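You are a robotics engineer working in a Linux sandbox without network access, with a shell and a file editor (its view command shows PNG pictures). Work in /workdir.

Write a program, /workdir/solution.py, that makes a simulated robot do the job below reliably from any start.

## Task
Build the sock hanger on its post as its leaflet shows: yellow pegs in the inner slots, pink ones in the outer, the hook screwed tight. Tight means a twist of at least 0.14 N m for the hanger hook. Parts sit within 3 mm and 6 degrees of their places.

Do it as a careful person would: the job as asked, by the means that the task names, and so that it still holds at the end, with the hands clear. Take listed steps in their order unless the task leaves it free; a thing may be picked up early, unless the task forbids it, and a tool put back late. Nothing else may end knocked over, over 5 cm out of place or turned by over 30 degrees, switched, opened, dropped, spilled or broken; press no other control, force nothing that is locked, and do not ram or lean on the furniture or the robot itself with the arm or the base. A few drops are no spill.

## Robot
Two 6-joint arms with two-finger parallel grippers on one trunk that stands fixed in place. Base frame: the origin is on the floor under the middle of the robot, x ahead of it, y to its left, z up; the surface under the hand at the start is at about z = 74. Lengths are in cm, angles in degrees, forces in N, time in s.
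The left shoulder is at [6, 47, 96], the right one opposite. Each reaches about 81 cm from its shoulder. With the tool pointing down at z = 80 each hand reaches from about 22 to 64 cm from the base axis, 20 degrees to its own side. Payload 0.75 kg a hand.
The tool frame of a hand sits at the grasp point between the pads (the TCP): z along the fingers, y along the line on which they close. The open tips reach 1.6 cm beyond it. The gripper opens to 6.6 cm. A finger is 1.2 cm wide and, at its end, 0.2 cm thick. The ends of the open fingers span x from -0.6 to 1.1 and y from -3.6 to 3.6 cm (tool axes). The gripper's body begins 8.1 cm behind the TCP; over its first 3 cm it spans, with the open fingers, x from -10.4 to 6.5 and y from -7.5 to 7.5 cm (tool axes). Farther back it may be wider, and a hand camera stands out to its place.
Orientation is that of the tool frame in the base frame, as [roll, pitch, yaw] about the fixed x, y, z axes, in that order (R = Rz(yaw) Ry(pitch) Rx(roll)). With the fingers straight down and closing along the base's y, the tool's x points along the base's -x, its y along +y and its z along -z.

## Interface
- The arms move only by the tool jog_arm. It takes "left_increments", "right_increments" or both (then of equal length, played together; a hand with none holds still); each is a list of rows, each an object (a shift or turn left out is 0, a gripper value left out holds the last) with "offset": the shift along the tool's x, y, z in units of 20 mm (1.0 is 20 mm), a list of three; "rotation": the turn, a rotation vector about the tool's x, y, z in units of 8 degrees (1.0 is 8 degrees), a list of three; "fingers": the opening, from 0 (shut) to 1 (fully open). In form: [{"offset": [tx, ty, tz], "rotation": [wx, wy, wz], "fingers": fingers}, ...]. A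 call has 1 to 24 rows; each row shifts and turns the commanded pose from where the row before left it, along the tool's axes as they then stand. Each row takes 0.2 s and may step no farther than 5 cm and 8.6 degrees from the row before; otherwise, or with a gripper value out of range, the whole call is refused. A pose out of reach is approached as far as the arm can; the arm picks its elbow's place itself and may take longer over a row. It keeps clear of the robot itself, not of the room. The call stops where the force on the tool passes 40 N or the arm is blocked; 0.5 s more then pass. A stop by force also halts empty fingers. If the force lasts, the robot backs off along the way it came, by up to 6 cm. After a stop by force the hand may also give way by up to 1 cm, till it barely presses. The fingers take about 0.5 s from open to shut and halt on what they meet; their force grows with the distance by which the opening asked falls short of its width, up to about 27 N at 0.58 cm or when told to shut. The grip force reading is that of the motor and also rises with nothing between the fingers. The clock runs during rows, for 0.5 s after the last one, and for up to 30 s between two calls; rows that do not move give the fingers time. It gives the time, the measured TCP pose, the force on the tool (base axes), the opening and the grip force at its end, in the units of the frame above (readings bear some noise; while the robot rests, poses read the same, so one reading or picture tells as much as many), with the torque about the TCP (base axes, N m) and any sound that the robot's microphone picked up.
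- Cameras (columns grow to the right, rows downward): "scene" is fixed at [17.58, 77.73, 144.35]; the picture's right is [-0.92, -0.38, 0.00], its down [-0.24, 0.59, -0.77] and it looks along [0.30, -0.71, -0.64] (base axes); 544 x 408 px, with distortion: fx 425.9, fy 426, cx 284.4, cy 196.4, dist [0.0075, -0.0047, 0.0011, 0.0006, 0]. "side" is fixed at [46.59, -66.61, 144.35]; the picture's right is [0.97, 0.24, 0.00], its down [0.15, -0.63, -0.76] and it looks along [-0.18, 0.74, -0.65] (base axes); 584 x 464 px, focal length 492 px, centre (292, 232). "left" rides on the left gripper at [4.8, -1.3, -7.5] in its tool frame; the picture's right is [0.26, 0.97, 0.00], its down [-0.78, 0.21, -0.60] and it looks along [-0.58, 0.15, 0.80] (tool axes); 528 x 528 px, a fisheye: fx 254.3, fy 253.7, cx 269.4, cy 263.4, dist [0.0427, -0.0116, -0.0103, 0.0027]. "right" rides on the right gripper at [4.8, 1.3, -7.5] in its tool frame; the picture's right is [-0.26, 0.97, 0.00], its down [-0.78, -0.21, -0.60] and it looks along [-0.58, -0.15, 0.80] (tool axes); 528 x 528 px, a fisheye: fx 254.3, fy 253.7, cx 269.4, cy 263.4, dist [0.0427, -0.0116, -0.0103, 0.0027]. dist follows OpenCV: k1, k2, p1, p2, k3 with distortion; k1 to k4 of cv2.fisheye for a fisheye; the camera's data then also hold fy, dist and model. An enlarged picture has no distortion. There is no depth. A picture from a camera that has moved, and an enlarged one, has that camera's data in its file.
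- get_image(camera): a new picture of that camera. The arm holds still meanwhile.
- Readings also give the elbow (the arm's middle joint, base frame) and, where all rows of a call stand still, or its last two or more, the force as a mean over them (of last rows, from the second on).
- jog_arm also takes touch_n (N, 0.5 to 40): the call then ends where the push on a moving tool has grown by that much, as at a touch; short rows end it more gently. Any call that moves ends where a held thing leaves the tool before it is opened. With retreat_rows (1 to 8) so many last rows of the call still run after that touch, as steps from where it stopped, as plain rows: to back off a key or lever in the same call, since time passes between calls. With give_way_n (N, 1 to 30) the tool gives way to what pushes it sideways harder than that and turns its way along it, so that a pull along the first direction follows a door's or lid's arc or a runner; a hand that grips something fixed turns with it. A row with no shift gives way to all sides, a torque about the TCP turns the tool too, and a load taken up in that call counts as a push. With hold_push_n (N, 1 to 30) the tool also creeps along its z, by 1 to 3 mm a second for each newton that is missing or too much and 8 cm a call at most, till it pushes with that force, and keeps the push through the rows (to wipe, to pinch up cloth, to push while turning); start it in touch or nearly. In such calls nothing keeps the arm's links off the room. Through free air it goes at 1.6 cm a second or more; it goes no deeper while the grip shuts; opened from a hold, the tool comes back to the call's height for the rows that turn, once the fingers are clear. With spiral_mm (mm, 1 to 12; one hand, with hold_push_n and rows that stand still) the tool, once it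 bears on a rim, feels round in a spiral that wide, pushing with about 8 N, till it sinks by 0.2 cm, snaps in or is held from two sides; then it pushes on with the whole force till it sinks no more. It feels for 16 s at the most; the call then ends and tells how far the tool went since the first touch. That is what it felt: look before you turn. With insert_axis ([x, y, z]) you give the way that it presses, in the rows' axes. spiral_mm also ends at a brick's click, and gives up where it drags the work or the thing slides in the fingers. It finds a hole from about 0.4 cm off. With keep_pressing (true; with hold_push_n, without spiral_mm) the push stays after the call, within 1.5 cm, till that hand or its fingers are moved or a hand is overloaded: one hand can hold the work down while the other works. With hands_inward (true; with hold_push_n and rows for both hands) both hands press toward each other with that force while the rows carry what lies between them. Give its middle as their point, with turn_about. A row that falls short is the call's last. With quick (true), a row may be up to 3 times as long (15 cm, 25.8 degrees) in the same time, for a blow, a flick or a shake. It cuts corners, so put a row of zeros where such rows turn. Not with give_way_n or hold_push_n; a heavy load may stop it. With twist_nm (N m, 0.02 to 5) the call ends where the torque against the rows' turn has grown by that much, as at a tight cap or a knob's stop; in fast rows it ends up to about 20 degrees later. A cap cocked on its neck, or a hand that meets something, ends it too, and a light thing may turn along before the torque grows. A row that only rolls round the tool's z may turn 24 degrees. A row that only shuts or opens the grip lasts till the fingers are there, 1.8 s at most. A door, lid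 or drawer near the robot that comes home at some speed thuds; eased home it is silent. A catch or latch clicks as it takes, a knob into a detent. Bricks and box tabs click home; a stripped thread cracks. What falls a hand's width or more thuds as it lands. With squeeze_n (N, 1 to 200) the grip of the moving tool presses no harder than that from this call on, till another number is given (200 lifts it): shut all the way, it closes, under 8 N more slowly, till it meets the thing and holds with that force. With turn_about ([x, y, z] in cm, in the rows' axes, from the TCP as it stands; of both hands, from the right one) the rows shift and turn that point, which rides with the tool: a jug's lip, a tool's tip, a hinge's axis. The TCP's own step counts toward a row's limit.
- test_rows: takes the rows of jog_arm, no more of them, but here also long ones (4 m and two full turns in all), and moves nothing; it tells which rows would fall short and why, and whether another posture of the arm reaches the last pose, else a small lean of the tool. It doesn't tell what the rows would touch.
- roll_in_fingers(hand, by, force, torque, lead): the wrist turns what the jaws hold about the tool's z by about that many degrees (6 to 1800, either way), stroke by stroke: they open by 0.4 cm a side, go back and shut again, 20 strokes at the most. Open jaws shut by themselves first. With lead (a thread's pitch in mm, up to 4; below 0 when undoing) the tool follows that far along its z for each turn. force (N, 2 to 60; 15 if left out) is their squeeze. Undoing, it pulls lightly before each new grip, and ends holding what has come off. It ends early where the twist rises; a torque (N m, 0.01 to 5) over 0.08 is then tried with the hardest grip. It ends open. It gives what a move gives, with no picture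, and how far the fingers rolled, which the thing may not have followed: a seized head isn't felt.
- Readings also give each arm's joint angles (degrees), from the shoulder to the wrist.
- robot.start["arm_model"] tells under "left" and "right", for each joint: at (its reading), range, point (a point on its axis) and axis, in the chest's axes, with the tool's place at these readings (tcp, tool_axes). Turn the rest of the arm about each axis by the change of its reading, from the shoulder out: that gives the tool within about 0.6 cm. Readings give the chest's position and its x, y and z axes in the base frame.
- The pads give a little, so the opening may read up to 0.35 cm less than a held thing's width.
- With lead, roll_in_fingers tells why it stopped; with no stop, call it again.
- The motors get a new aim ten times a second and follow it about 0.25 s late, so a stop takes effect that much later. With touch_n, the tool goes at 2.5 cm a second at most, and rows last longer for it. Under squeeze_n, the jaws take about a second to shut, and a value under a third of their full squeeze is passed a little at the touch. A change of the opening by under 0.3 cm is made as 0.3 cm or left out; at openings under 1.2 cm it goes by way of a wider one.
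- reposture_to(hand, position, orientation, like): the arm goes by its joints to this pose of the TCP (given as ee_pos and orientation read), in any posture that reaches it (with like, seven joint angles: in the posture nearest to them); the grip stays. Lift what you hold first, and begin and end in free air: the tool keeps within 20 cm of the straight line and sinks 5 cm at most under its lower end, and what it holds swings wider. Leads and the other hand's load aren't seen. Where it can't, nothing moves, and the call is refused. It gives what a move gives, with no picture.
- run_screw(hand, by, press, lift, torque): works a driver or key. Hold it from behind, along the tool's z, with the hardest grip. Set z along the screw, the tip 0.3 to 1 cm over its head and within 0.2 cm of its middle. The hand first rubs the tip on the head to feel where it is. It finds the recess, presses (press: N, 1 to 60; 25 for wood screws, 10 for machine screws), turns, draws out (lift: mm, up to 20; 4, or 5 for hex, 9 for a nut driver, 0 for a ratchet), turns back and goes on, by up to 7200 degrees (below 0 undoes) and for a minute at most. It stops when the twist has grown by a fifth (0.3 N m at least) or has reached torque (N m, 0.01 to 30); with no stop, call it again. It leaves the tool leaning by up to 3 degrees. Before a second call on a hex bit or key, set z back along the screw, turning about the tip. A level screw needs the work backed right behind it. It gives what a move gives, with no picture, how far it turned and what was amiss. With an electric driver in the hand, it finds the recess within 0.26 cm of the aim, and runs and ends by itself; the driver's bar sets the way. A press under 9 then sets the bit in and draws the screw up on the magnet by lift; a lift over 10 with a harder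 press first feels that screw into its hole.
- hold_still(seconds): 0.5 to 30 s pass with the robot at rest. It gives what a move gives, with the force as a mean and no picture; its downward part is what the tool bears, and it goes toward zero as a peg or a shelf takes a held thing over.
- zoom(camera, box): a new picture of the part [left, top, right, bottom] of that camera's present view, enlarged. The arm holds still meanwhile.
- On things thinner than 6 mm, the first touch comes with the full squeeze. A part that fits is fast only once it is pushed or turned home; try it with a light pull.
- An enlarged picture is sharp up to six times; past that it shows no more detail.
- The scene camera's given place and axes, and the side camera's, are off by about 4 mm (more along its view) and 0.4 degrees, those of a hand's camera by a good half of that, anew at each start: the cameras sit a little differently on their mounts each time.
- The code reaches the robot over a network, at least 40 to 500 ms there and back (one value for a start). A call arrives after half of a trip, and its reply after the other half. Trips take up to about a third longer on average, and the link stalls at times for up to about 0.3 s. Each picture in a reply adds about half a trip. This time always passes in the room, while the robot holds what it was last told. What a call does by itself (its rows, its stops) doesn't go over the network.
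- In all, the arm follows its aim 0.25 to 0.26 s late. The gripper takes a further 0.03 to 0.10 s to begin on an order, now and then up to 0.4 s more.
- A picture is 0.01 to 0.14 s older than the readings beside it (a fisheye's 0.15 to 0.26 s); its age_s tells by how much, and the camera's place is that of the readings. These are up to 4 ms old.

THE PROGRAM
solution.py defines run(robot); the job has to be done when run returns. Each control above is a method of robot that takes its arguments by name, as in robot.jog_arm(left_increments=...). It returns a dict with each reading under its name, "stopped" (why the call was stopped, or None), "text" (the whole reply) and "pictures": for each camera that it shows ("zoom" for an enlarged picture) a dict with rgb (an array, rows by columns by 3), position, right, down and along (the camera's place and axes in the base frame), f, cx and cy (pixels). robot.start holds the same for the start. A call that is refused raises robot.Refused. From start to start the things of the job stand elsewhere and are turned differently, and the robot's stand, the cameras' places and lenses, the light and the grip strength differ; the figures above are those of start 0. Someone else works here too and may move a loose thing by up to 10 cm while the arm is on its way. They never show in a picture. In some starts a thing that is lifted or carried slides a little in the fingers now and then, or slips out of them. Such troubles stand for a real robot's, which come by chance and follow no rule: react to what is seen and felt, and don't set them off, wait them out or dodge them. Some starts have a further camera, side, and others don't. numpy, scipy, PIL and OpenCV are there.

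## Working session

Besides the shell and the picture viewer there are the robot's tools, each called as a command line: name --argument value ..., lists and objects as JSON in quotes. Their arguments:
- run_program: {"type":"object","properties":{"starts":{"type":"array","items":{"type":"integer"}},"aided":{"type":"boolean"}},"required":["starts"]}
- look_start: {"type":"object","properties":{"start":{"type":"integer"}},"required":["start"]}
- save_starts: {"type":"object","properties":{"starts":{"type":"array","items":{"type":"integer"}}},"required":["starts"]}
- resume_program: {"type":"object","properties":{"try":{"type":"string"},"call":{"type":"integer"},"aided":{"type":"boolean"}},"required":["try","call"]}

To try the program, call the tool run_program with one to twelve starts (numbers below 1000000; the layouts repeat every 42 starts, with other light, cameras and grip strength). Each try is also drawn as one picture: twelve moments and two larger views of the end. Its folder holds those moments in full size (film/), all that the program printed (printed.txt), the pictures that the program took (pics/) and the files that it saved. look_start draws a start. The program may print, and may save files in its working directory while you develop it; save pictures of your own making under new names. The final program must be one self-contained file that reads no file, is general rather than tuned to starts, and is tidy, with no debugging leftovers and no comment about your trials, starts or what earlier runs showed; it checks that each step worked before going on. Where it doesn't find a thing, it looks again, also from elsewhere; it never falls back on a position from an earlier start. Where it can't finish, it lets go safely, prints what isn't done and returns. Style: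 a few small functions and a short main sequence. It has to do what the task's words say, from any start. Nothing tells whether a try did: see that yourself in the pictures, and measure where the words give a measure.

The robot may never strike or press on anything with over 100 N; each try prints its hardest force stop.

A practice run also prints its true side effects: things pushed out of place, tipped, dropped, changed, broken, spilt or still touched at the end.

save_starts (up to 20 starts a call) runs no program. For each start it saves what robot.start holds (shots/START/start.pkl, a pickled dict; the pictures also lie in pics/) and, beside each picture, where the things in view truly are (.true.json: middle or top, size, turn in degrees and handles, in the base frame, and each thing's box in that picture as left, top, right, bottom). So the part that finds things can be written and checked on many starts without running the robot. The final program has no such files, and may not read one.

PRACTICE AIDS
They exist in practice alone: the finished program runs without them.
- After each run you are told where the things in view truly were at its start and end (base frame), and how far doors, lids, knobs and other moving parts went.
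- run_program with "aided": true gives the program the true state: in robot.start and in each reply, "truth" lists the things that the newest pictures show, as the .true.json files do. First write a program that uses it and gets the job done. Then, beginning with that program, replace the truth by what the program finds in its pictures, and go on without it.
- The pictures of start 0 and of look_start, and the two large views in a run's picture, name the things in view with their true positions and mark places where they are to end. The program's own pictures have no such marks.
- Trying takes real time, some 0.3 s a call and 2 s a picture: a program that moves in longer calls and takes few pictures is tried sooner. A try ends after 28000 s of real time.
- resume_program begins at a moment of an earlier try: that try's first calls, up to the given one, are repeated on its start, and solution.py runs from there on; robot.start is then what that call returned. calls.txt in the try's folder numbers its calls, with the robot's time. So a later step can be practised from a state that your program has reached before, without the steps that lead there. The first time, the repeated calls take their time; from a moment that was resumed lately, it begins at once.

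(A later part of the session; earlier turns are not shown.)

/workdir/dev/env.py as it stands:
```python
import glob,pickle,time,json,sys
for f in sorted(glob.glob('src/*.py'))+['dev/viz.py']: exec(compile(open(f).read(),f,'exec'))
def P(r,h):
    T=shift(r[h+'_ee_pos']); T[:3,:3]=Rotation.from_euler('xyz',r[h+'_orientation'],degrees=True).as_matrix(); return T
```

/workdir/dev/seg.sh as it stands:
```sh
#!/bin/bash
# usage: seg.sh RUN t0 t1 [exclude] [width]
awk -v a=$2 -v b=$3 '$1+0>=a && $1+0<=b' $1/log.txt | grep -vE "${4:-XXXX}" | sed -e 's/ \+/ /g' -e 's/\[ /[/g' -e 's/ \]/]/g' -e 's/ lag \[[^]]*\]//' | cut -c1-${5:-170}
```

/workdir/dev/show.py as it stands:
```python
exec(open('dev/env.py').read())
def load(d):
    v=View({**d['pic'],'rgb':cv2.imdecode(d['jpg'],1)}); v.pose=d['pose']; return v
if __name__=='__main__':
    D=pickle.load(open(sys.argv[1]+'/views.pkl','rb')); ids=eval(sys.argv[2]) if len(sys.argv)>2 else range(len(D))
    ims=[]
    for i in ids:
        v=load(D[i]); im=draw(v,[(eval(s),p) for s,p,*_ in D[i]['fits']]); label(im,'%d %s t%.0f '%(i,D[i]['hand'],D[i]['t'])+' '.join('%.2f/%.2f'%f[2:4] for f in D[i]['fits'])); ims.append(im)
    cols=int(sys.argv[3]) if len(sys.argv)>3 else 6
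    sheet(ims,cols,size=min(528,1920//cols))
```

```bash
cd /workdir && grep -n "STEP choose" runs/038_start13/log.txt | tail -18 | cut -c1-260 | sed 's/  */ /g'; bash dev/seg.sh runs/038_start13 1305 1350 'LOOK|YAW| l [0-9]' 190 | head -70
```

```text
1118:1172.3 STEP choose PEGS['pink'] [ 52.7 -45.2 86.6] | r tip[0. 0. 0.5] z[-0. -0.1 -1. ] x[ 0. 1. -0.1] w2.2 | cost 4.0 seat [36.3 -0.3 83.2] entry [0. 1. 0.] cpu 2.1
1215:1226.3 STEP choose PEGS['pink'] [ 44.9 -40.6 78.9] | r tip[ 0. -0. 0.4] z[ 0. -0.1 -1. ] x[ 0. 1. -0.1] w2.2 | cost 4.0 seat [ 36.5 -18.9 83.2] entry [-0. -1. -0.] cpu 2.2
1231:1244.5 STEP choose PEGS['pink'] [ 44.6 -40.5 86.4] | r tip[0. 0.2 0.4] z[-0. -0.1 -1. ] x[ 0. 1. -0.1] w2.2 | cost 4.1 seat [ 36.5 -18.9 83.2] entry [-0. -1. -0.] cpu 1.1
1337:1296.1 STEP choose PEGS['pink'] [ 53. -35.5 78.9] | r tip[0. 0. 0.6] z[-0.5 0. -0.9] x[ 0.9 0. -0.5] w1.4 | cost 4.0 seat [55.7 -0.2 83. ] entry [-0. -1. -0.] cpu 0.7
1353:1312.7 STEP choose PEGS['pink'] [ 52.7 -35.1 86.4] | r tip[ 0.6 -0.1 0.8] z[-0.5 -0. -0.8] x[ 0.8 0.1 -0.5] w1.4 | cost 4.2 seat [55.7 -0.2 83. ] entry [-0. -1. -0.] cpu 0.2
1401:1347.9 STEP choose PEGS['pink'] [ 31.4 -38.1 105.7] | r tip[ 0.5 -0. 0.6] z[-0.1 -0. -1. ] x[ 1. 0. -0.1] w1.4 > l tip[ 0.4 0. -2.4] z[ 1. 0. -0.] x[0. 0. 1.] w1.0 > r tip[0. 0. 0.6] z[-0.5 0. -0.9] x[ 0.9 0. -0.5] w1.4 | cost 4.1 seat [55.
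1424:1380.1 STEP choose PEGS['pink'] [34.5 9.4 89.7] | l tip[ 1. -0. -2.6] z[ 1. -0. -0.1] x[ 0.1 -0. 1. ] w1.0 > r tip[0. 0. 0.6] z[-0.5 0. -0.9] x[ 0.9 0. -0.5] w1.4 | cost 4.2 seat [55. -0.4 82.4] entry [-0. -1. -0.] cpu 0.2
1438:1399.5 STEP choose PEGS['pink'] [ 30.9 38.6 110.2] | l tip[ 0.9 -0. -2.6] z[ 1. -0. -0.1] x[ 0.1 -0. 1. ] w1.0 > r tip[-0.3 0. 0. ] z[-0.5 0. -0.9] x[ 0.9 0. -0.5] w1.4 | cost 4.1 seat [55. -0.4 82.4] entry [-0. -1. -0.] cpu 0.2
1452:1421.0 STEP choose PEGS['pink'] [ 30.7 38.1 109.8] | l tip[ 0.9 -0. -2.6] z[ 1. -0. -0.1] x[ 0.1 -0. 1. ] w1.0 > r tip[0. 0. 0.6] z[-0.5 0. -0.9] x[ 0.9 0. -0.5] w1.4 | cost 4.1 seat [55. -0.4 82.4] entry [-0. -1. -0.] cpu 0.2
1466:1442.4 STEP choose PEGS['pink'] [ 30.8 38.2 110.2] | l tip[ 0.9 -0. -2.6] z[ 1. -0. -0.1] x[ 0.1 -0. 1. ] w1.0 > r tip[-0.3 0. 0. ] z[-0.5 0. -0.9] x[ 0.9 0. -0.5] w1.4 | cost 4.1 seat [55. -0.4 82.4] entry [-0. -1. -0.] cpu 0.2
1490:1472.0 STEP choose PEGS['pink'] [35.3 10.6 91.8] | r tip[ 0.4 -0.1 0.4] z[-0.5 0. -0.8] x[ 0.8 -0. -0.5] w1.4 > l tip[ 0. -0.4 -2.4] z[ 0. -1. -0.] x[ 0. -0. 1.] w1.5 > r tip[0. 0. 0.6] z[ 0.5 0. -0.9] x[-0.9 0. -0.5] w1.4 | cost 4.1 seat [55.
1513:1500.9 STEP choose PEGS['pink'] [42.6 0.1 92. ] | l tip[-0. -0.6 -2.4] z[-0. -1. -0.] x[-0. -0. 1.] w1.5 > r tip[0. 0. 0.6] z[ 0.5 0. -0.9] x[-0.9 0. -0.5] w1.4 | cost 4.2 seat [55. -0.4 82.4] entry [0. 1. 0.] cpu 0.2
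1537:1529.6 STEP choose PEGS['pink'] [35.1 10.8 92.4] | r tip[-0.3 0. 0.5] z[ 0.5 -0. -0.9] x[-0.9 -0. -0.5] w1.4 | cost 4.2 seat [55. -0.4 82.4] entry [0. 1. 0.] cpu 0.2
1580:1556.4 STEP choose PEGS['pink'] [ 33.5 -37.1 107.6] | r tip[-0.7 0. 0.5] z[-0.6 0. -0.8] x[-0.8 -0. 0.6] w1.4 > l tip[ 0. -0.4 -2.4] z[ 0. -1. -0.] x[ 0. -0. 1.] w1.5 > r tip[0.3 0. 0. ] z[ 0.5 0. -0.9] x[-0.9 0. -0.5] w1.4 | cost 4.0 seat [
1601:1583.9 STEP choose PEGS['pink'] [42.6 0.1 89.9] | l tip[-0. -0.5 -2.4] z[-0. -1. -0.] x[ 0. -0. 1.] w1.5 > r tip[0.3 0. 0. ] z[ 0.5 0. -0.9] x[-0.9 0. -0.5] w1.4 | cost 4.1 seat [55.3 0.1 82.2] entry [0. 1. 0.] cpu 0.2
1627:1614.9 STEP choose PEGS['pink'] [35.2 10.4 92.9] | r tip[ 0.3 0.1 -0.1] z[ 0.5 -0. -0.9] x[-0.9 -0. -0.5] w1.4 | cost 4.0 seat [55.3 0.1 82.2] entry [-0. -1. -0.] cpu 0.2
1724:1679.9 STEP choose TROUBLE no pink peg can be brought to its place
1770:1734.7 STEP choose PEGS['pink'] [ 51.5 -22.2 78.9] | r tip[0. 0. 0.6] z[ 0.5 0. -0.9] x[-0.9 0. -0.5] w1.4 | cost 4.1 seat [55.3 0.1 82.2] entry [0. 1. 0.] cpu 1.3
1306.4 r 4 q [1. 34. 91. 36. 60. -108.] p [52.6 -35.92 83.34] err [-0.21 0.16 -0.22] F [0.4, -0.8, 1.7] [0.01, 0.09, 0.09] w 2.98 
1307.7 r 3 q [1. 34. 90. 36. 60. -108.] p [52.73 -35.99 83.4] err [-0.08 0.09 -0.16] F [-4.8, -0.3, 1.3] [-0.04, -0.09, -0.09] w 2.98 
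1308.9 r 3 q [1. 34. 90. 35. 61. -108.] p [52.8 -36.01 83.47] err [-0.01 0.07 -0.09] F [-3.9, -0.9, 0.1] [-0.02, -0.08, -0.08] w 2.98 
1310.0 r 1 q [1. 34. 90. 35. 61. -108.] p [52.81 -36.02 83.48] err [-0. 0.06 -0.08] F [-3.3, 0.0, 1.6] [-0.01, -0.09, -0.08] w 1.27 
1312.7 r 10 q [1. 27. 85. 33. 70. -101.] p [52.69 -36.17 91.09] err [-0.13 -0.09 0.03] F [0.3, -0.8, -3.0] [0.04, -0.09, -0.09] w 1.27 
1312.7 locate PEGS['pink'] n 27 m 0.57 s 0.87 mid [52.85 -35.24 86.4] moved [0.18 0.38 -0.24] [-2.5 0.8 -4.3] 
1312.7 STEP pick_up None cpu 1.1
1312.7 STEP choose PEGS['pink'] [52.7 -35.1 86.4] | r tip[0.6 -0.1 0.8] z[-0.5 -0. -0.8] x[0.8 0.1 -0.5] w1.4 | cost 4.2 seat [55.7 -0.2 83.] entry [-0. -1. -0.] cpu 0.2
1315.3 r 4 q [-5. 28. 68. 30. 86. -97.] p [55.34 -40.82 98.99] err [-0.11 -0.35 -0.1] F [-5.1, 1.0, -0.8] [0.0, -0.09, -0.02] w 1.27 
1320.3 r 21 q [50. 38. 43. -14. 67. -1.] p [50.31 -1.75 104.02] err [0.1 0.13 0.23] F [-5.6, -6.4, -2.4] [-0.03, 0.07, -0.02] w 1.27 
1322.2 r 6 q [48. 47. 42. -14. 61. -1.] p [53.19 -0.28 96.59] err [0.36 -0.18 0.07] F [-4.6, -6.2, -0.9] [-0.05, 0.13, -0.04] w 1.27 
1322.2 locate PEGS['pink'] n 15 m 0.64 s 0.86 mid [54.98 -0.3 91.87] moved [0.15 -0.03 -0.24] [-0.5 0.3 0.2] 
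1322.2 locate ARM n 15 m 0.77 s 0.46 mid [51.4 -3.88 84.33] moved [-0.74 -0.12 0.58] [-2.3 -2.6 -0.5] 
1324.7 r 5 q [50. 47. 46. -20. 56. 4.] p [52.99 0.04 94.65] err [0.48 -0.2 0.02] F [0.6, 0.8, 2.2] [-0.07, 0.13, -0.04] w 1.27 
1326.0 r 3 q [50. 47. 47. -19. 56. 4.] p [52.65 0.01 93.86] err [0.14 -0.24 -0.77] F [4.9, 6.7, 0.9] [-0.09, 0.04, -0.04] w 1.27 
1326.0 locate PEGS['pink'] n 15 m 0.63 s 0.75 mid [54.53 -0.31 89.13] moved [-0.04 -0.18 -0.13] [1.7 -1.9 1.] 
1326.0 locate ARM n 15 m 0.73 s 0.57 mid [51.48 -3.84 84.06] moved [0.08 0.04 -0.27] [1.2 -0.4 -0.] 
1326.0 FIT past [-0.56] h 0.04 rot [17.5 0.9 -0.1] F [4.9, 6.7, 0.9] goal [55.07 -0.34 85.66] [-0.6 1.2 -0.]
1328.9 r 6 q [48. 49. 45. -14. 57. 1.] p [53.17 -0.2 92.72] err [-0.02 -0.13 -0.45] F [-2.6, -3.3, 0.3] [0.03, -0.07, 0.01] w 1.27 
1330.6 r 5 q [49. 49. 44. -14. 57. 2.] p [53.02 0.03 92.63] err [0.21 -0.29 -0.55] F [-3.6, -5.2, -0.5] [0.07, -0.08, 0.02] w 1.27 
1330.6 locate PEGS['pink'] n 15 m 0.64 s 0.70 mid [54.71 -0.05 87.81] moved [0.15 0.01 -0.03] [0.6 -0.4 0.1] 
1330.6 locate ARM n 15 m 0.74 s 0.58 mid [51.58 -3.69 83.57] moved [0.1 0.16 -0.49] [-0.8 2.7 -0.] 
1330.6 FIT past [-0.28] h -0.56 rot [14. 3.7 -0.7] F [-3.6, -5.2, -0.5] goal [55.25 -0.13 84.85] [-1.3 -2.5 -0.]
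1333.5 r 6 q [49. 62. 18. -11. 75. -2.] p [53.39 1.06 92.81] err [0.26 0.1 -0.49] F [0.9, 1.2, -0.3] [-0.06, -0.02, -0.04] w 1.27 
1333.5 locate PEGS['pink'] n 15 m 0.61 s 0.70 mid [54.72 0.66 87.65] moved [-0.02 -0.2 -0.26] [1.7 -1.8 0.5] 
1333.5 locate ARM n 15 m 0.72 s 0.60 mid [51.63 -3.68 83.62] moved [0.05 0. 0.05] [-1.1 1.4 0.2] 
1333.5 FIT past [0.26] h -0.74 rot [12.3 1.5 -0.1] F [0.9, 1.2, -0.3] goal [55.25 -0.11 84.96] [-0.2 -1.8 0.2]
1339.3 r 21 q [43. 64. 13. 2. 79. -5.] p [54.23 -0.61 92.76] err [-0.3 0.05 -0.02] F [-0.4, 1.4, 15.1] [0.24, -0.2, -0.05] w 1.29 
1339.3 locate PEGS['pink'] n 15 m 0.64 s 0.64 mid [54.48 -0.38 87.78] moved [-0.19 -0.15 0.23] [1.8 0. 0.4] 
1339.3 locate ARM n 15 m 0.73 s 0.63 mid [51.38 -3.9 83.17] moved [-0.24 -0.21 -0.44] [-4.4 3.3 0.] 
1339.3 FIT past [0.49] h 0.71 rot [-2.2 5.4 0.4] F [-0.4, 1.4, 15.1] goal [55.06 -0.26 84.19] [0.8 -5.4 0.]
1339.3 STEP enter False cpu 1.9
1341.4 r 6 q [46. 63. 14. -6. 83. -4.] p [52.71 -0.97 92.14] err [0. 0. 0.] F [2.9, 3.8, 5.1] [0.23, -0.13, 0.04] w 1.29 it is out of reach
1341.4 TEXT ['right hand out of reach, approached as far as the arm can: row 3 (row 3: the arm is stretched; short by 0.5 cm and 4.0 degrees)', "right joints allow a turn about the tool's z 
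1341.4 STEP enter TROUBLE the right hand was stopped: it is out of reach
1341.4 STEP insert TROUBLE the right hand was stopped: it is out of reach
1347.9 r 23 q [20. -17. 100. -1. 96. 0.] p [31.39 -37.97 110.24] err [-0.16 -0.27 -0.35] F [3.7, 0.8, 0.6] [-0.02, -0.17, 0.01] w 1.27 
1347.9 locate PEGS['pink'] n 27 m 0.74 s 0.68 mid [31.35 -38.14 105.7] moved [0.99 0.22 -0.26] [5.1 -16.1 3.5] 
1347.9 STEP recover None cpu 0.6
1347.9 STEP choose PEGS['pink'] [31.4 -38.1 105.7] | r tip[0.5 -0. 0.6] z[-0.1 -0. -1.] x[1. 0. -0.1] w1.4 > l tip[0.4 0. -2.4] z[1. 0. -0.] x[0. 0. 1.] w1.0 > r tip[0. 0. 0.6] z[-0.5 0. -0.
```

```bash
cd /workdir && grep -E "LOOK" runs/038_start13/log.txt | awk '$1+0>=1305 && $1+0<=1432' | tr '\n' ';'; python dev/show.py runs/038_start13 "(304,305,306,308,310,312,314,316,317,318,319,320)" 4
```

```text
1312.7 LOOK 305 right call 803;1322.2 LOOK 306 right call 807;1322.2 LOOK 307 right call 808;1326.0 LOOK 308 right call 811;1326.0 LOOK 309 right call 812;1330.6 LOOK 310 right call 815;1330.6 LOOK 311 right call 816;1333.5 LOOK 312 right call 818;1333.5 LOOK 313 right call 819;1339.3 LOOK 314 right call 821;1339.3 LOOK 315 right call 822;1347.9 LOOK 316 right call 826;1358.1 LOOK 317 right call 830;1363.8 LOOK 318 left call 833;1368.9 LOOK 319 left call 837;1380.1 LOOK 320 left call 844;1383.2 LOOK 321 left call 846;1389.1 LOOK 322 right call 849;1399.5 LOOK 323 left call 853;1404.9 LOOK 324 left call 855;1410.3 LOOK 325 right call 858;1421.0 LOOK 326 left call 862;1426.3 LOOK 327 left call 864;1431.8 LOOK 328 right call 867;
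```

View /workdir/a.png

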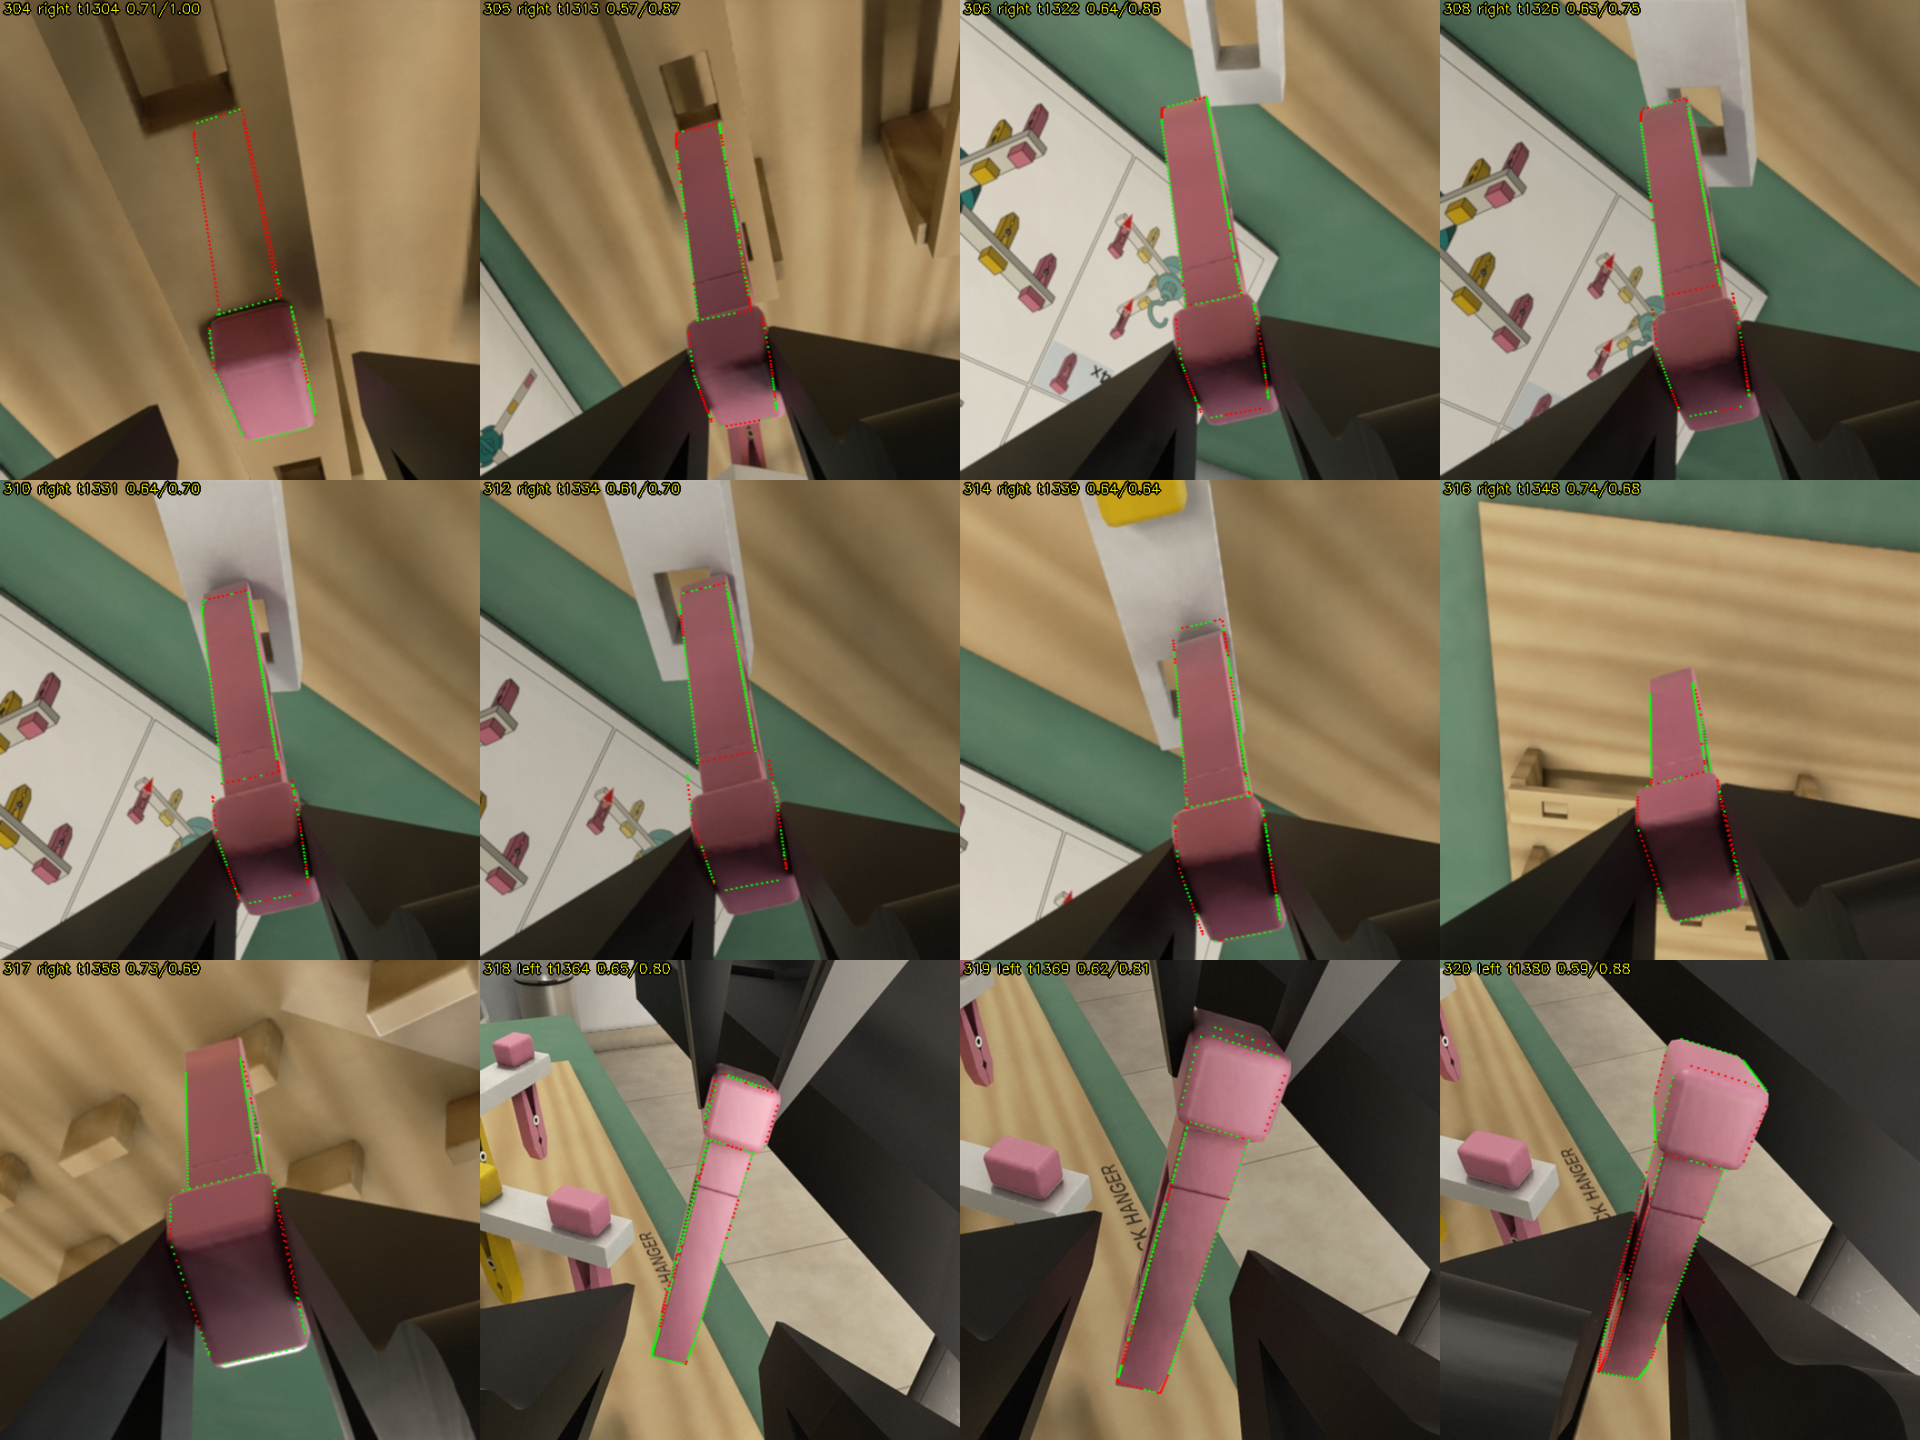

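```bash
cd /workdir && bash dev/seg.sh runs/038_start13 1536 1550 'LOOK|YAW| l [0-9]' 190 | head -40; echo ...;  bash dev/seg.sh runs/038_start13 1620 1650 'LOOK|YAW| l [0-9]| r [0-9]' 160 | head -24
```

```text
1536.6 r 5 q [48. 50. 41. -15. 61. 5.] p [53.56 -0.39 92.9] err [-0.04 -0.42 -1.15] F [-1.5, -0.5, 1.4] [-0.06, 0.01, -0.02] w 1.27 
1537.8 r 3 q [48. 50. 40. -15. 60. 5.] p [53.74 -0.12 93.24] err [0.14 -0.15 -0.81] F [-0.8, -1.6, 0.3] [0.1, -0.05, 0.04] w 1.27 
1537.8 locate PEGS['pink'] n 15 m 0.71 s 0.78 mid [55.21 -0.23 88.82] moved [0.19 -0.02 -0.13] [-1.1 1.7 0.] 
1537.8 locate ARM n 15 m 0.75 s 0.57 mid [51.52 -3.85 84.03] moved [-0.06 -0.1 0.05] [1.8 0.3 -0.3] 
1537.8 FIT past [-0.55] h -0.29 rot [-13.1 2.9 0.4] F [-0.8, -1.6, 0.3] goal [55.16 -0.38 85.62] [1.5 -1. -0.3]
1540.4 r 5 q [48. 47. 50. -17. 51. 8.] p [53.48 -0.3 92.27] err [0.21 0. -0.42] F [7.9, 8.6, 2.7] [0.12, -0.11, 0.0] w 1.27 
1542.1 r 5 q [49. 47. 50. -18. 51. 9.] p [53.39 -0.24 92.31] err [0.5 -0.33 -0.39] F [1.2, -0.4, 0.2] [0.19, -0.21, 0.03] w 1.27 
1542.1 locate PEGS['pink'] n 15 m 0.74 s 0.65 mid [54.97 -0.23 88.02] moved [-0.05 -0.11 0.03] [2.6 -3.4 1.] 
1542.1 locate ARM n 15 m 0.70 s 0.56 mid [51.57 -3.71 83.53] moved [0.05 0.14 -0.5] [-0.5 2.9 0.2] 
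1542.1 FIT past [-0.58] h -0.25 rot [-14.4 -7.9 -0.1] F [1.2, -0.4, 0.2] goal [55.24 -0.15 84.82] [1.7 2.4 0.2]
1545.5 r 9 q [49. 64. 15. -13. 78. 2.] p [53.37 0.18 90.75] err [0.07 -0.68 -1.95] F [2.7, 2.4, 9.2] [0.37, -0.39, 0.06] w 1.27 
1545.5 locate PEGS['pink'] n 15 m 0.69 s 0.48 mid [54.92 0.21 86.42] moved [0.59 0.46 0.05] [9.4 -8.6 2.1] 
1545.5 locate ARM n 15 m 0.75 s 0.61 mid [51.58 -3.7 83.34] moved [0.01 0. -0.2] [-2.4 3.5 0.4] 
1545.5 FIT past [-0.18] h -1.45 rot [-12.4 -12.2 0.6] F [2.7, 2.4, 9.2] goal [55.23 -0.08 84.46] [0.8 4.2 0.4]
1548.5 r 7 q [49. 62. 19. -14. 91. 1.] p [49.86 -3.23 90.21] err [0.07 -0.6 -1.17] F [7.3, 7.6, 12.0] [0.38, -0.26, 0.03] w 1.27 
1548.5 locate PEGS['pink'] n 27 m 0.81 s 0.47 mid [52.43 -2.05 86.79] moved [1.71 1.9 0.99] [33.8 -34.5 10.5] 
1548.5 locate ARM n 15 m 0.60 s 0.34 mid [51.66 -3.45 82.99] moved [0.08 0.25 -0.34] [0.2 1.8 1.9] 
1548.5 FIT past [-0.16] h -0.23 rot [-15.5 -44.5 4.5] F [7.3, 7.6, 12.0] goal [55.19 0.2 84.39] [1.5 1.1 1.9]
1548.5 STEP enter TROUBLE the right hand can't go straight there
1548.5 STEP insert TROUBLE the right hand can't go straight there
...
1620.4 locate PEGS['pink'] n 15 m 0.65 s 0.90 mid [55.59 -1.81 89.95] moved [0. -0.1 -0.02] [0.4 -0.2 0.2] 
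1620.4 locate ARM n 15 m 0.47 s 0.56 mid [52.3 -4.46 84.03] moved [0.64 -1.01 1.04] [0.5 0.1 -4.4] REJECTED
1624.4 locate PEGS['pink'] n 15 m 0.68 s 0.83 mid [55.77 -0.45 87.61] moved [0.06 0.03 -0.33] [0.5 -0.8 0.2] 
1624.4 locate ARM n 15 m 0.40 s 0.54 mid [52.33 -4.5 84.06] moved [0.67 -1.05 1.07] [0.3 -0.7 -4.2] REJECTED
1624.4 FIT past [-0.12] h -0.36 rot [12.7 -0.4 0.] F [-5.2, -4.3, -0.5] goal [55.26 0.08 84.49] [0. 0. 0.]
1627.8 locate PEGS['pink'] n 15 m 0.69 s 0.90 mid [55.69 -0.43 88.82] moved [-0.04 -0.19 0.26] [-0.6 0.8 0.1] 
1627.8 locate ARM n 15 m 0.18 s 0.52 mid [51.85 -3.52 82.81] moved [0.19 -0.06 -0.19] [0.4 -0. 4.4] REJECTED
1627.8 FIT past [-0.18] h 0.83 rot [12.7 0.8 -0.4] F [0.1, -0.1, -1.3] goal [55.26 0.08 84.49] [0. 0. 0.]
1632.3 locate PEGS['pink'] n 15 m 0.69 s 0.79 mid [56.17 -0.73 86.63] moved [0.03 -0.02 -0.06] [0.5 -0.7 0.1] 
1632.3 locate ARM n 15 m 0.22 s 0.49 mid [52.29 -4.32 82.84] moved [0.63 -0.87 -0.15] [-0.4 1. 4.] REJECTED
1632.3 FIT past [0.42] h -1.33 rot [12.5 -0.6 0.1] F [-4.8, -4.0, -0.4] goal [55.26 0.08 84.49] [0. 0. 0.]
1637.5 locate PEGS['pink'] n 15 m 0.67 s 0.69 mid [55.52 -0.15 85.94] moved [-0.01 -0.06 -0.02] [0.2 -0.3 0.] 
1637.5 locate ARM n 15 m 0.35 s 0.49 mid [52.7 -4.2 84.06] moved [1.04 -0.75 1.07] [1.4 -1.1 -4.2] REJECTED
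1637.5 FIT past [0.33] h -2.01 rot [-0.4 -0.1 -0.3] F [1.6, 0.8, 0.0] goal [55.26 0.08 84.49] [0. 0. 0.]
1637.5 STEP enter True cpu 1.8
1640.0 locate PEGS['pink'] n 15 m 0.61 s 0.50 mid [55.42 -0.22 84.55] moved [-0.01 -0.08 -0.2] [-1.6 1.8 0.1] 
1640.0 locate ARM n 15 m 0.26 s 0.54 mid [52.02 -3.62 82.98] moved [0.36 -0.16 -0.01] [-0. -0. -5.6] REJECTED
1640.0 FIT past [0.29] h -3.42 rot [-0.3 3. -0.3] F [-5.9, -5.9, -0.6] goal [55.26 0.08 84.49] [0. 0. 0.]
1640.0 STEP push True cpu 0.4
1640.0 locate ARM n 15 m 0.26 s 0.48 mid [52.3 -3.65 83.39] moved [0.64 -0.2 0.39] [0.2 -1. -3.2] REJECTED
1640.0 locate ARM n 15 m 0.26 s 0.54 mid [51.92 -3.84 82.67] moved [0.26 -0.39 -0.33] [-0.6 0.6 -4.5] REJECTED
1640.0 locate ARM n 15 m 0.44 s 0.45 mid [53.11 -3.88 84.09] moved [1.45 -0.43 1.09] [1.1 -0.8 -4.3] REJECTED
1640.0 STEP straighten None cpu 0.7
1646.3 locate ARM n 15 m 0.40 s 0.66 mid [52.68 -4.21 84.12] moved [1.03 -0.76 1.13] [-2.3 -0.7 -4.9] REJECTED
```

```bash
cd /workdir && bash dev/seg.sh runs/038_start38 225 262 'YAW' 230 | head -40; echo ...; bash dev/seg.sh runs/038_start38 290 307 'YAW' 230 | head -20; echo ...; bash dev/seg.sh runs/038_start38 355 379 'YAW|recover' 230 | head -30
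```

```text
 237.9 r 1 q [27. 1. 103. -0. 75. -2.] p [37.97 -30.6 98.15] err [-0.04 -0.07 0.5] F [-0.6, 0.7, -2.4] [0.02, -0.11, -0.01] w 3.81 
 241.7 r 16 q [35. 52. 55. 8. 70. 118.] p [51.9 -12.32 81.8] err [0.26 0.01 -0.14] F [-5.5, -4.5, 0.7] [-0.09, 0.04, -0.01] w 3.81 
 241.7 LOOK 49 right call 118
 241.7 locate ARM n 15 m 0.83 s 0.90 mid [51.71 -8.3 75.52] moved [0.37 0.41 -0.18] [1. 0. 0.3] 
 244.5 r 6 q [35. 56. 53. 9. 66. 117.] p [52.08 -11.54 78.1] err [0.1 -0.09 -0.14] F [-5.8, -4.3, 1.6] [-0.13, 0.08, 0.02] w 3.81 
 244.5 LOOK 50 right call 120
 244.5 locate ARM n 15 m 0.82 s 0.88 mid [51.69 -8.3 75.58] moved [-0.02 -0. 0.06] [0.4 0.9 0.1] 
 247.1 r 4 q [35. 58. 52. 10. 66. 116.] p [52.13 -11.1 76.7] err [0.17 0.12 -0.1] F [-6.3, -4.5, 1.3] [-0.05, -0.04, 0.02] w 3.81 
 248.3 r 3 q [35. 58. 52. 10. 66. 116.] p [52.1 -11.01 76.73] err [0.13 0.21 -0.07] F [4.5, 4.2, -0.6] [-0.12, 0.08, -0.02] w 3.81 
 249.4 r 3 q [35. 58. 53. 10. 65. 116.] p [51.94 -11.15 76.54] err [-0.03 0.07 -0.25] F [7.9, 5.3, -1.0] [0.01, 0.1, 0.03] w 3.83 
 250.6 r 3 q [35. 58. 53. 10. 65. 116.] p [51.8 -11.24 76.56] err [-0.17 -0.02 -0.23] F [7.0, 5.2, -1.6] [0.02, 0.07, -0.01] w 3.81 
 251.6 r 1 q [35. 58. 53. 10. 66. 116.] p [51.75 -11.33 76.59] err [-0.22 -0.11 -0.2] F [-1.2, 0.4, -0.5] [0.13, -0.09, -0.07] w 2.09 
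 253.5 r 7 q [35. 55. 52. 9. 70. 117.] p [51.9 -11.35 80.43] err [-0.07 -0.13 -0.37] F [0.8, -0.2, -3.8] [0.11, -0.07, -0.03] w 2.09 
 253.5 LOOK 51 right call 127
 253.5 locate ARM n 15 m 0.75 s 0.89 mid [51.66 -8.45 79.38] moved [0.04 -0.01 0.2] [-0.3 -0.1 -0.8] 
 253.5 STEP pick_up None cpu 2.7
 253.5 STEP choose ARM [51.7 -8.3 79.4] | r tip[10.7 -0. -0.6] z[-0. -0. -1.] x[-1. -0. 0.] w2.2 > l tip[2.5 0. 0.6] z[0.7 0. -0.7] x[-0.7 0. -0.7] w2.2 | cost 0.1 seat [50.6 -9. 84.1] entry [1. 1. 0.] cpu 0.4
 256.4 r 2 q [34. 55. 42. 9. 80. 118.] p [53.33 -11.49 85.43] err [0. 0. 0.] F [0.7, 0.2, -0.6] [0.0, 0.01, -0.03] w 0.0 stopped in row 2 (right hand): the held thing left the tool; the commanded pose is now the measured one
 256.4 TEXT ["right joints allow a turn about the tool's z of: [50.0, -290.0]", 'stopped in row 2 (right hand): the held thing left the tool; the commanded pose is now the measured one']
 256.4 STEP hand_over TROUBLE the right hand was stopped: stopped in row 2 (right hand): the held thing left the tool; the commanded pose is now the measured one
 258.4 r 1 q [34. 55. 42. 9. 80. 118.] p [53.33 -11.51 85.42] err [0. -0.02 -0.01] F [1.0, 0.7, -0.5] [0.05, 0.0, -0.02] w 1.0 
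 260.6 r 8 q [39. 38. 50. -4. 83. 80.] p [50.74 -12.71 97.45] err [-0.16 -0.04 0.06] F [4.4, 4.0, 0.2] [0.11, -0.05, 0.0] w 1.0 
 260.6 LOOK 52 right call 132
 260.6 LOOK 53 right call 133
 260.6 IDENT 53 ARM m 0.47 s 0.92 [26.16 -23.8 77.83] tilt 37 NONE true (array([-24.44, -11.8 , 1.43]), 180) cpu 0.9
 260.6 LOOK 54 right call 134
 260.6 IDENT 54 ARM m 0.83 s 0.92 [50.35 -10.89 74.83] tilt 4 OK true (array([-0.25, 1.11, -1.57]), 180) cpu 4.3
 260.6 STEP survey None cpu 6.5
 260.6 STEP recover None cpu 6.5
 260.6 STEP choose ARM [50.3 -10.9 76.3] | r tip[3.4 0. 0.4] z[-0.5 0. -0.9] x[0.9 0. -0.5] w2.2 | cost 2.5 seat [39.1 -9. 84.1] entry [1. -1. 0.] cpu 2.7
...
 291.2 r 12 q [19. -20. 101. 0. 94. -0.] p [31.1 -38. 110.92] err [-0.46 -0.3 0.32] F [4.0, 1.1, 2.0] [-0.02, -0.12, 0.01] w 1.0 
 292.2 l 1 q [-19. -20. 101. -1. 95. 0.] p [30.99 38.01 110.97] err [-0.57 0.31 0.38] F [1.3, 0.2, 1.0] [0.03, 0.08, -0.03] w 3.79 
 295.4 l 13 q [-46. 18. 115. -8. 27. 17.] p [35.85 14.57 83.84] err [-0.09 -0.27 0.11] F [-0.2, -1.2, 1.7] [0.05, 0.09, -0.02] w 3.79 
 295.4 LOOK 58 left call 146
 295.4 locate ARM n 15 m 0.75 s 1.00 mid [40.24 8.84 75.45] moved [0.18 0.09 -0.2] [0. 0.5 0.1] 
 297.9 l 6 q [-46. 24. 112. -11. 23. 20.] p [36.74 13.54 80.4] err [-0.12 -0.35 0.1] F [-2.7, 2.5, 1.2] [0.04, 0.07, -0.03] w 3.79 
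 299.0 l 3 q [-45. 24. 112. -11. 23. 20.] p [36.85 13.69 80.41] err [-0. -0.21 0.11] F [-0.9, -0.2, 1.1] [0.04, 0.09, -0.02] w 3.79 
 300.2 l 3 q [-45. 24. 112. -10. 23. 19.] p [36.93 13.79 80.34] err [0.08 -0.1 0.04] F [-0.1, -0.4, 0.0] [-0.05, -0.07, 0.03] w 3.79 
 300.2 LOOK 59 left call 150
 300.2 locate ARM n 15 m 0.79 s 1.00 mid [40.19 8.9 75.55] moved [-0.04 0.06 0.1] [0.5 -0.3 0.1] 
 302.3 l 4 q [-46. 27. 112. -9. 22. 19.] p [37.24 13.39 79.17] err [0.16 -0.08 0.15] F [-2.7, 2.3, 1.0] [0.01, -0.04, -0.03] w 3.79 
 303.4 l 3 q [-46. 27. 111. -8. 22. 17.] p [37.14 13.42 79.17] err [0.06 -0.04 0.15] F [-1.6, 1.6, 1.3] [-0.05, -0.01, 0.01] w 3.79 
 304.4 l 1 q [-46. 27. 111. -8. 22. 17.] p [37.11 13.43 79.18] err [0.04 -0.04 0.16] F [-2.3, 2.7, 1.5] [-0.08, -0.1, -0.01] w 2.07 
 306.5 l 7 q [-46. 21. 110. -6. 28. 14.] p [37.24 13.47 83.11] err [0. 0. 0.] F [-0.2, 0.1, -0.5] [-0.05, -0.01, 0.03] w 0.0 stopped in row 7 (left hand): the held thing left the tool; the commanded pose is now the measured one
 306.5 TEXT ['left_mean force: [0.4, 0.53, -3.11]', 'right_mean force: [1.39, 0.55, 0.29]', "left joints allow a turn about the tool's z of: [160.0, -190.0]", 'stopped in row 7 (left hand): the held thing left the tool; the comman
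 306.5 STEP pick_up TROUBLE the left hand was stopped: stopped in row 7 (left hand): the held thing left the tool; the commanded pose is now the measured one
...
 355.5 l 7 q [-54. 38. 69. 7. 40. -14.] p [44.64 -2.59 90.51] err [0.16 0.1 -0.32] F [4.4, -6.6, -2.0] [-0.09, -0.08, -0.02] w 3.77 
 355.5 LOOK 75 left call 191
 355.5 locate HUB n 15 m 0.80 s 0.92 mid [44.97 -3.41 84.76] moved [0.16 -0.24 0.03] [2.2 2.6 -0.2] 
 355.5 LOOK 76 left call 192
 355.5 STEP inspect 0.06577183162042877 cpu 0.6
 355.5 STEP insert None cpu 5.6
 355.5 STEP truth [('hanger arm', [51.1, -9.9, 83.4], 6)]
 355.5 CHECKPOINT 192 arm
 355.5 STEP choose ARM [56.3 -14.4 76.6] | r tip[13.2 0. 0.7] z[-0.3 0. 1.] x[-1. 0. -0.3] w2.2 > l tip[2.6 0. 0.3] z[-0.3 0. -1.] x[1. 0. -0.3] w2.2 | cost 2.6 seat [39.2 2.3 84.2] entry [1. 1. 0.] cpu 1.4
 361.6 l 16 q [-19. -20. 101. -1. 95. 1.] p [31.09 37.96 110.74] err [-0.48 0.26 0.15] F [3.1, -1.1, 2.0] [-0.02, -0.09, 0.01] w 3.77 
 362.5 r 1 q [19. -20. 101. 1. 94. -0.] p [30.94 -38.08 110.85] err [-0.62 -0.38 0.26] F [-0.2, 0.2, 0.1] [-0.04, -0.06, 0.0] w 3.81 
 366.1 r 15 q [22. 62. 35. 15. 83. 87.] p [59. -20.41 81.7] err [-0.07 0.4 -0.16] F [-8.0, -4.1, 1.1] [-0.11, 0.1, 0.05] w 3.81 
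 366.1 LOOK 77 right call 196
 366.1 locate ARM n 15 m 0.81 s 0.80 mid [56.39 -14.38 76.43] moved [0.08 0.03 -0.21] [0.6 0.7 0.3] 
 368.7 r 6 q [22. 66. 34. 16. 80. 86.] p [59.08 -19.66 78.49] err [0.22 0.34 0.33] F [-0.9, 0.0, 1.5] [-0.1, 0.08, -0.01] w 3.81 
 369.8 r 3 q [22. 66. 34. 16. 80. 86.] p [58.94 -19.8 78.07] err [0.07 0.19 -0.09] F [1.1, 0.7, 0.5] [0.05, -0.06, -0.03] w 3.81 
 371.0 r 3 q [22. 66. 34. 15. 81. 86.] p [58.78 -19.95 78.05] err [-0.08 0.05 -0.11] F [-5.5, -2.5, 0.1] [0.05, -0.13, -0.04] w 3.81 
 371.0 LOOK 78 right call 200
 371.0 locate ARM n 15 m 0.81 s 0.86 mid [56.41 -14.42 76.47] moved [0.01 -0.04 0.03] [0.5 0.8 -0.] 
 373.3 r 4 q [22. 68. 33. 17. 81. 86.] p [58.53 -19.54 76.62] err [-0.18 0.13 -0.05] F [-8.2, -3.6, 1.3] [-0.03, -0.01, 0.0] w 3.81 
 374.4 r 3 q [22. 68. 32. 16. 81. 86.] p [58.67 -19.48 76.68] err [-0.04 0.2 0.01] F [-4.4, -1.7, 0.8] [0.01, 0.13, 0.04] w 3.81 
 375.6 r 3 q [22. 69. 32. 16. 81. 86.] p [58.72 -19.64 76.66] err [0.01 0.04 -0.] F [-6.4, -3.5, 0.1] [0.09, -0.07, -0.01] w 3.81 
 376.6 r 1 q [22. 68. 32. 16. 81. 86.] p [58.78 -19.62 76.87] err [0.07 0.06 0.21] F [-8.1, -3.9, 0.8] [0.04, -0.14, 0.0] w 2.07 
 378.5 r 7 q [22. 66. 31. 16. 85. 87.] p [58.58 -19.71 80.11] err [-0.12 -0.03 -0.56] F [0.5, 0.6, -2.7] [0.05, -0.13, 0.01] w 2.07 
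 378.5 LOOK 79 right call 206
 378.5 locate ARM n 15 m 0.74 s 0.75 mid [56.27 -14.46 79.81] moved [-0.02 -0.01 -0.07] [-0.4 -0. 0.3] 
 378.5 STEP pick_up None cpu 2.1
 378.5 STEP choose ARM [56.2 -14.4 79.8] | r tip[13.3 0. 0.6] z[-0.3 -0. 1.] x[-1. -0. -0.3] w2.2 > l tip[2.6 0. 0.3] z[-0.3 0. -1.] x[1. 0. -0.3] w2.2 | cost 2.6 seat [39.2 2.3 84.2] entry [1. 1. 0.] cpu 0.2
 378.5 STEP hand_over TROUBLE the right hand finds no free way
 378.5 STEP put_down TROUBLE the right hand finds no free way
```

```bash
cd /workdir && bash dev/seg.sh runs/038_start105 725 775 'YAW' 250 | head -40; grep -c "held thing left" runs/03[458]*/log.txt | grep -v ":0"
```

```text
 725.0 r 1 q [44. 44. 65. 1. 39. -1.] p [51.65 -2.08 86.57] err [0.02 -0.03 0.01] F [-6.6, -5.0, 1.7] [0.03, 0.08, 0.02] w 2.09 
 726.4 r 1 q [44. 44. 65. 0. 39. -1.] p [51.79 -2.08 86.63] err [0.16 -0.04 0.06] F [-2.4, -2.9, 0.9] [-0.03, 0.09, 0.0] w 3.8 
 729.0 r 8 q [44. 36. 72. -0. 40. -0.] p [50.01 -3.98 90.51] err [0.12 -0.03 -0.35] F [4.6, 5.1, -0.9] [0.08, -0.05, -0.03] w 3.8 
 729.0 LOOK 164 right call 370
 729.0 locate HUB n 15 m 0.74 s 0.59 mid [50.06 -3.57 84.77] moved [0.06 0.04 0.] [-2.2 2.1 -0.] 
 729.0 LOOK 165 right call 371
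 729.0 STEP inspect 0.017211968444489578 cpu 0.6
 729.0 STEP insert None cpu 4.4
 729.0 STEP truth [('hanger arm', [56.1, 1.9, 83.4], 6)]
 729.0 CHECKPOINT 371 arm
 729.0 STEP choose ARM [29.9 29.6 76.] | l tip[10.5 0. 0.6] z[0.5 0. 0.9] x[0.9 0. -0.5] w2.2 > r tip[2.6 0. 0.3] z[-0.3 0. -1.] x[1. 0. -0.3] w2.2 | cost 2.5 seat [44.3 -9.4 84.2] entry [1. 1. 0.] cpu 0.9
 735.6 r 14 q [20. -19. 100. -0. 95. 0.] p [31.53 -38.01 110.93] err [-0. -0.3 0.34] F [2.6, 0.8, 1.3] [-0.03, -0.1, -0.05] w 3.8 
 736.7 l 1 q [-19. -19. 101. -1. 95. 1.] p [31.15 37.97 110.8] err [-0.39 0.28 0.2] F [0.5, -1.0, 1.7] [0.01, 0.0, 0.03] w 3.8 
 740.1 l 12 q [-47. 24. 115. 16. 65. 24.] p [30.2 28.43 80.73] err [0.12 -0.21 0.17] F [1.6, -1.2, 1.0] [0.05, 0.05, 0.05] w 3.8 
 740.1 LOOK 166 left call 375
 740.1 locate ARM n 15 m 0.72 s 0.95 mid [29.74 29.28 75.57] moved [-0.19 -0.34 -0.44] [2.3 -0.3 -0.3] 
 743.5 l 6 q [-47. 29. 117. 19. 60. 21.] p [29.78 29.53 77.1] err [0.13 -0.3 0.07] F [0.7, -0.4, 1.1] [0.04, 0.05, 0.01] w 3.8 
 745.1 l 3 q [-47. 29. 117. 19. 60. 21.] p [29.69 29.73 77.05] err [0.04 -0.1 0.02] F [0.0, -1.6, 0.2] [-0.01, 0.02, 0.04] w 3.8 
 745.1 LOOK 167 left call 378
 745.1 locate ARM n 15 m 0.71 s 0.97 mid [29.74 29.25 75.59] moved [-0.01 -0.03 0.03] [0.2 0. -0.] 
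 748.1 l 4 q [-47. 31. 117. 20. 58. 20.] p [29.66 30.29 75.78] err [0.12 -0.24 0.03] F [1.4, -1.2, 1.4] [0.08, 0.07, 0.01] w 3.8 
 749.7 l 3 q [-46. 31. 118. 20. 57. 20.] p [29.6 30.63 75.63] err [0.05 0.1 -0.12] F [2.1, -1.2, 0.0] [0.11, 0.05, 0.03] w 3.8 
 751.0 l 1 q [-46. 31. 118. 20. 57. 20.] p [29.59 30.64 75.62] err [0.04 0.11 -0.13] F [1.3, -0.8, 0.9] [-0.06, 0.03, 0.04] w 2.09 
 753.3 l 7 q [-46. 24. 118. 19. 64. 23.] p [29.52 30.62 79.79] err [-0.02 0.09 0.03] F [1.7, -2.2, -3.1] [-0.1, -0.06, -0.04] w 2.09 
 753.3 LOOK 168 left call 383
 753.3 locate ARM n 15 m 0.68 s 0.89 mid [29.7 29.29 79.76] moved [-0.02 -0.05 0.13] [0.2 -0.3 -0.2] 
 753.3 STEP pick_up None cpu 1.8
 753.3 STEP choose ARM [29.7 29.3 79.7] | l tip[10.6 -0. 0.7] z[0.5 -0. 0.9] x[0.9 0. -0.5] w2.2 > r tip[2.6 0. 0.3] z[-0.3 0. -1.] x[1. 0. -0.3] w2.2 | cost 2.5 seat [44.3 -9.4 84.2] entry [1. -1. 0.] cpu 0.1
 756.0 l 3 q [-46. 19. 111. 12. 73. 17.] p [30.39 27.17 85.02] err [0.04 0.11 0.02] F [0.2, -0.4, -4.1] [-0.05, -0.07, -0.05] w 2.09 
 757.1 l 1 q [-47. 20. 111. 11. 72. 16.] p [30.12 26.57 84.4] err [0.12 -0.09 0.09] F [-0.1, 0.8, 1.2] [0.11, 0.03, -0.04] w 2.09 
 758.9 l 5 q [-49. 15. 103. 10. 85. 16.] p [30.07 24.89 90.99] err [0. 0. 0.] F [0.3, 0.4, -2.4] [-0.07, -0.1, 0.04] w 0.0 stopped in row 4 (left hand): the held thing left the tool; the commanded pose is now the measured one
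 758.9 TEXT ["left joints allow a turn about the tool's z of: [150.0, -190.0]", 'heard: thud, thud', 'stopped in row 4 (left hand): the held thing left the tool; the commanded pose is now the measured one']
 758.9 STEP hand_over TROUBLE the left hand was stopped: stopped in row 4 (left hand): the held thing left the tool; the commanded pose is now the measured one
 761.8 l 1 q [-49. 15. 103. 10. 85. 16.] p [30.06 24.9 91.] err [-0.01 0.01 0.01] F [1.6, -2.1, -0.2] [0.12, 0.0, 0.02] w 0.99 
 764.1 l 7 q [-42. 4. 101. 0. 74. 2.] p [33.73 22.3 97.55] err [-0.03 0.1 0.15] F [0.1, -0.6, -2.6] [0.09, 0.0, -0.05] w 0.99 
 764.1 LOOK 169 left call 390
 764.1 LOOK 170 left call 391
 764.1 IDENT 170 ARM m 0.50 s 0.90 [34.3 28.08 78.94] tilt 157 NONE true (array([-10.2 , 26.18, -4.86]), 4) cpu 0.8
 768.7 l 1 q [-42. 4. 101. 0. 74. 2.] p [33.81 22.25 97.7] err [0.05 0.05 0.29] F [0.0, -0.4, -1.2] [0.04, 0.01, -0.01] w 0.99 
 770.4 l 4 q [-33. 7. 98. -0. 75. 2.] p [38.29 26.23 97.35] err [-0.03 0.13 -0.06] F [-3.0, 1.8, 0.0] [0.03, -0.08, -0.02] w 0.99 
runs/034_start10/log.txt:2
runs/034_start17/log.txt:2
runs/034_start2/log.txt:4
runs/034_start24/log.txt:2
runs/034_start26/log.txt:2
runs/034_start40/log.txt:2
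runs/034_start5/log.txt:5
runs/035_start47/log.txt:2
runs/035_start63/log.txt:2
runs/038_start105/log.txt:3
runs/038_start13/log.txt:2
runs/038_start14/log.txt:8
runs/038_start15/log.txt:2
runs/038_start16/log.txt:4
runs/038_start18/log.txt:2
runs/038_start22/log.txt:6
runs/038_start35/log.txt:5
runs/038_start38/log.txt:6
runs/038_start42/log.txt:2
```

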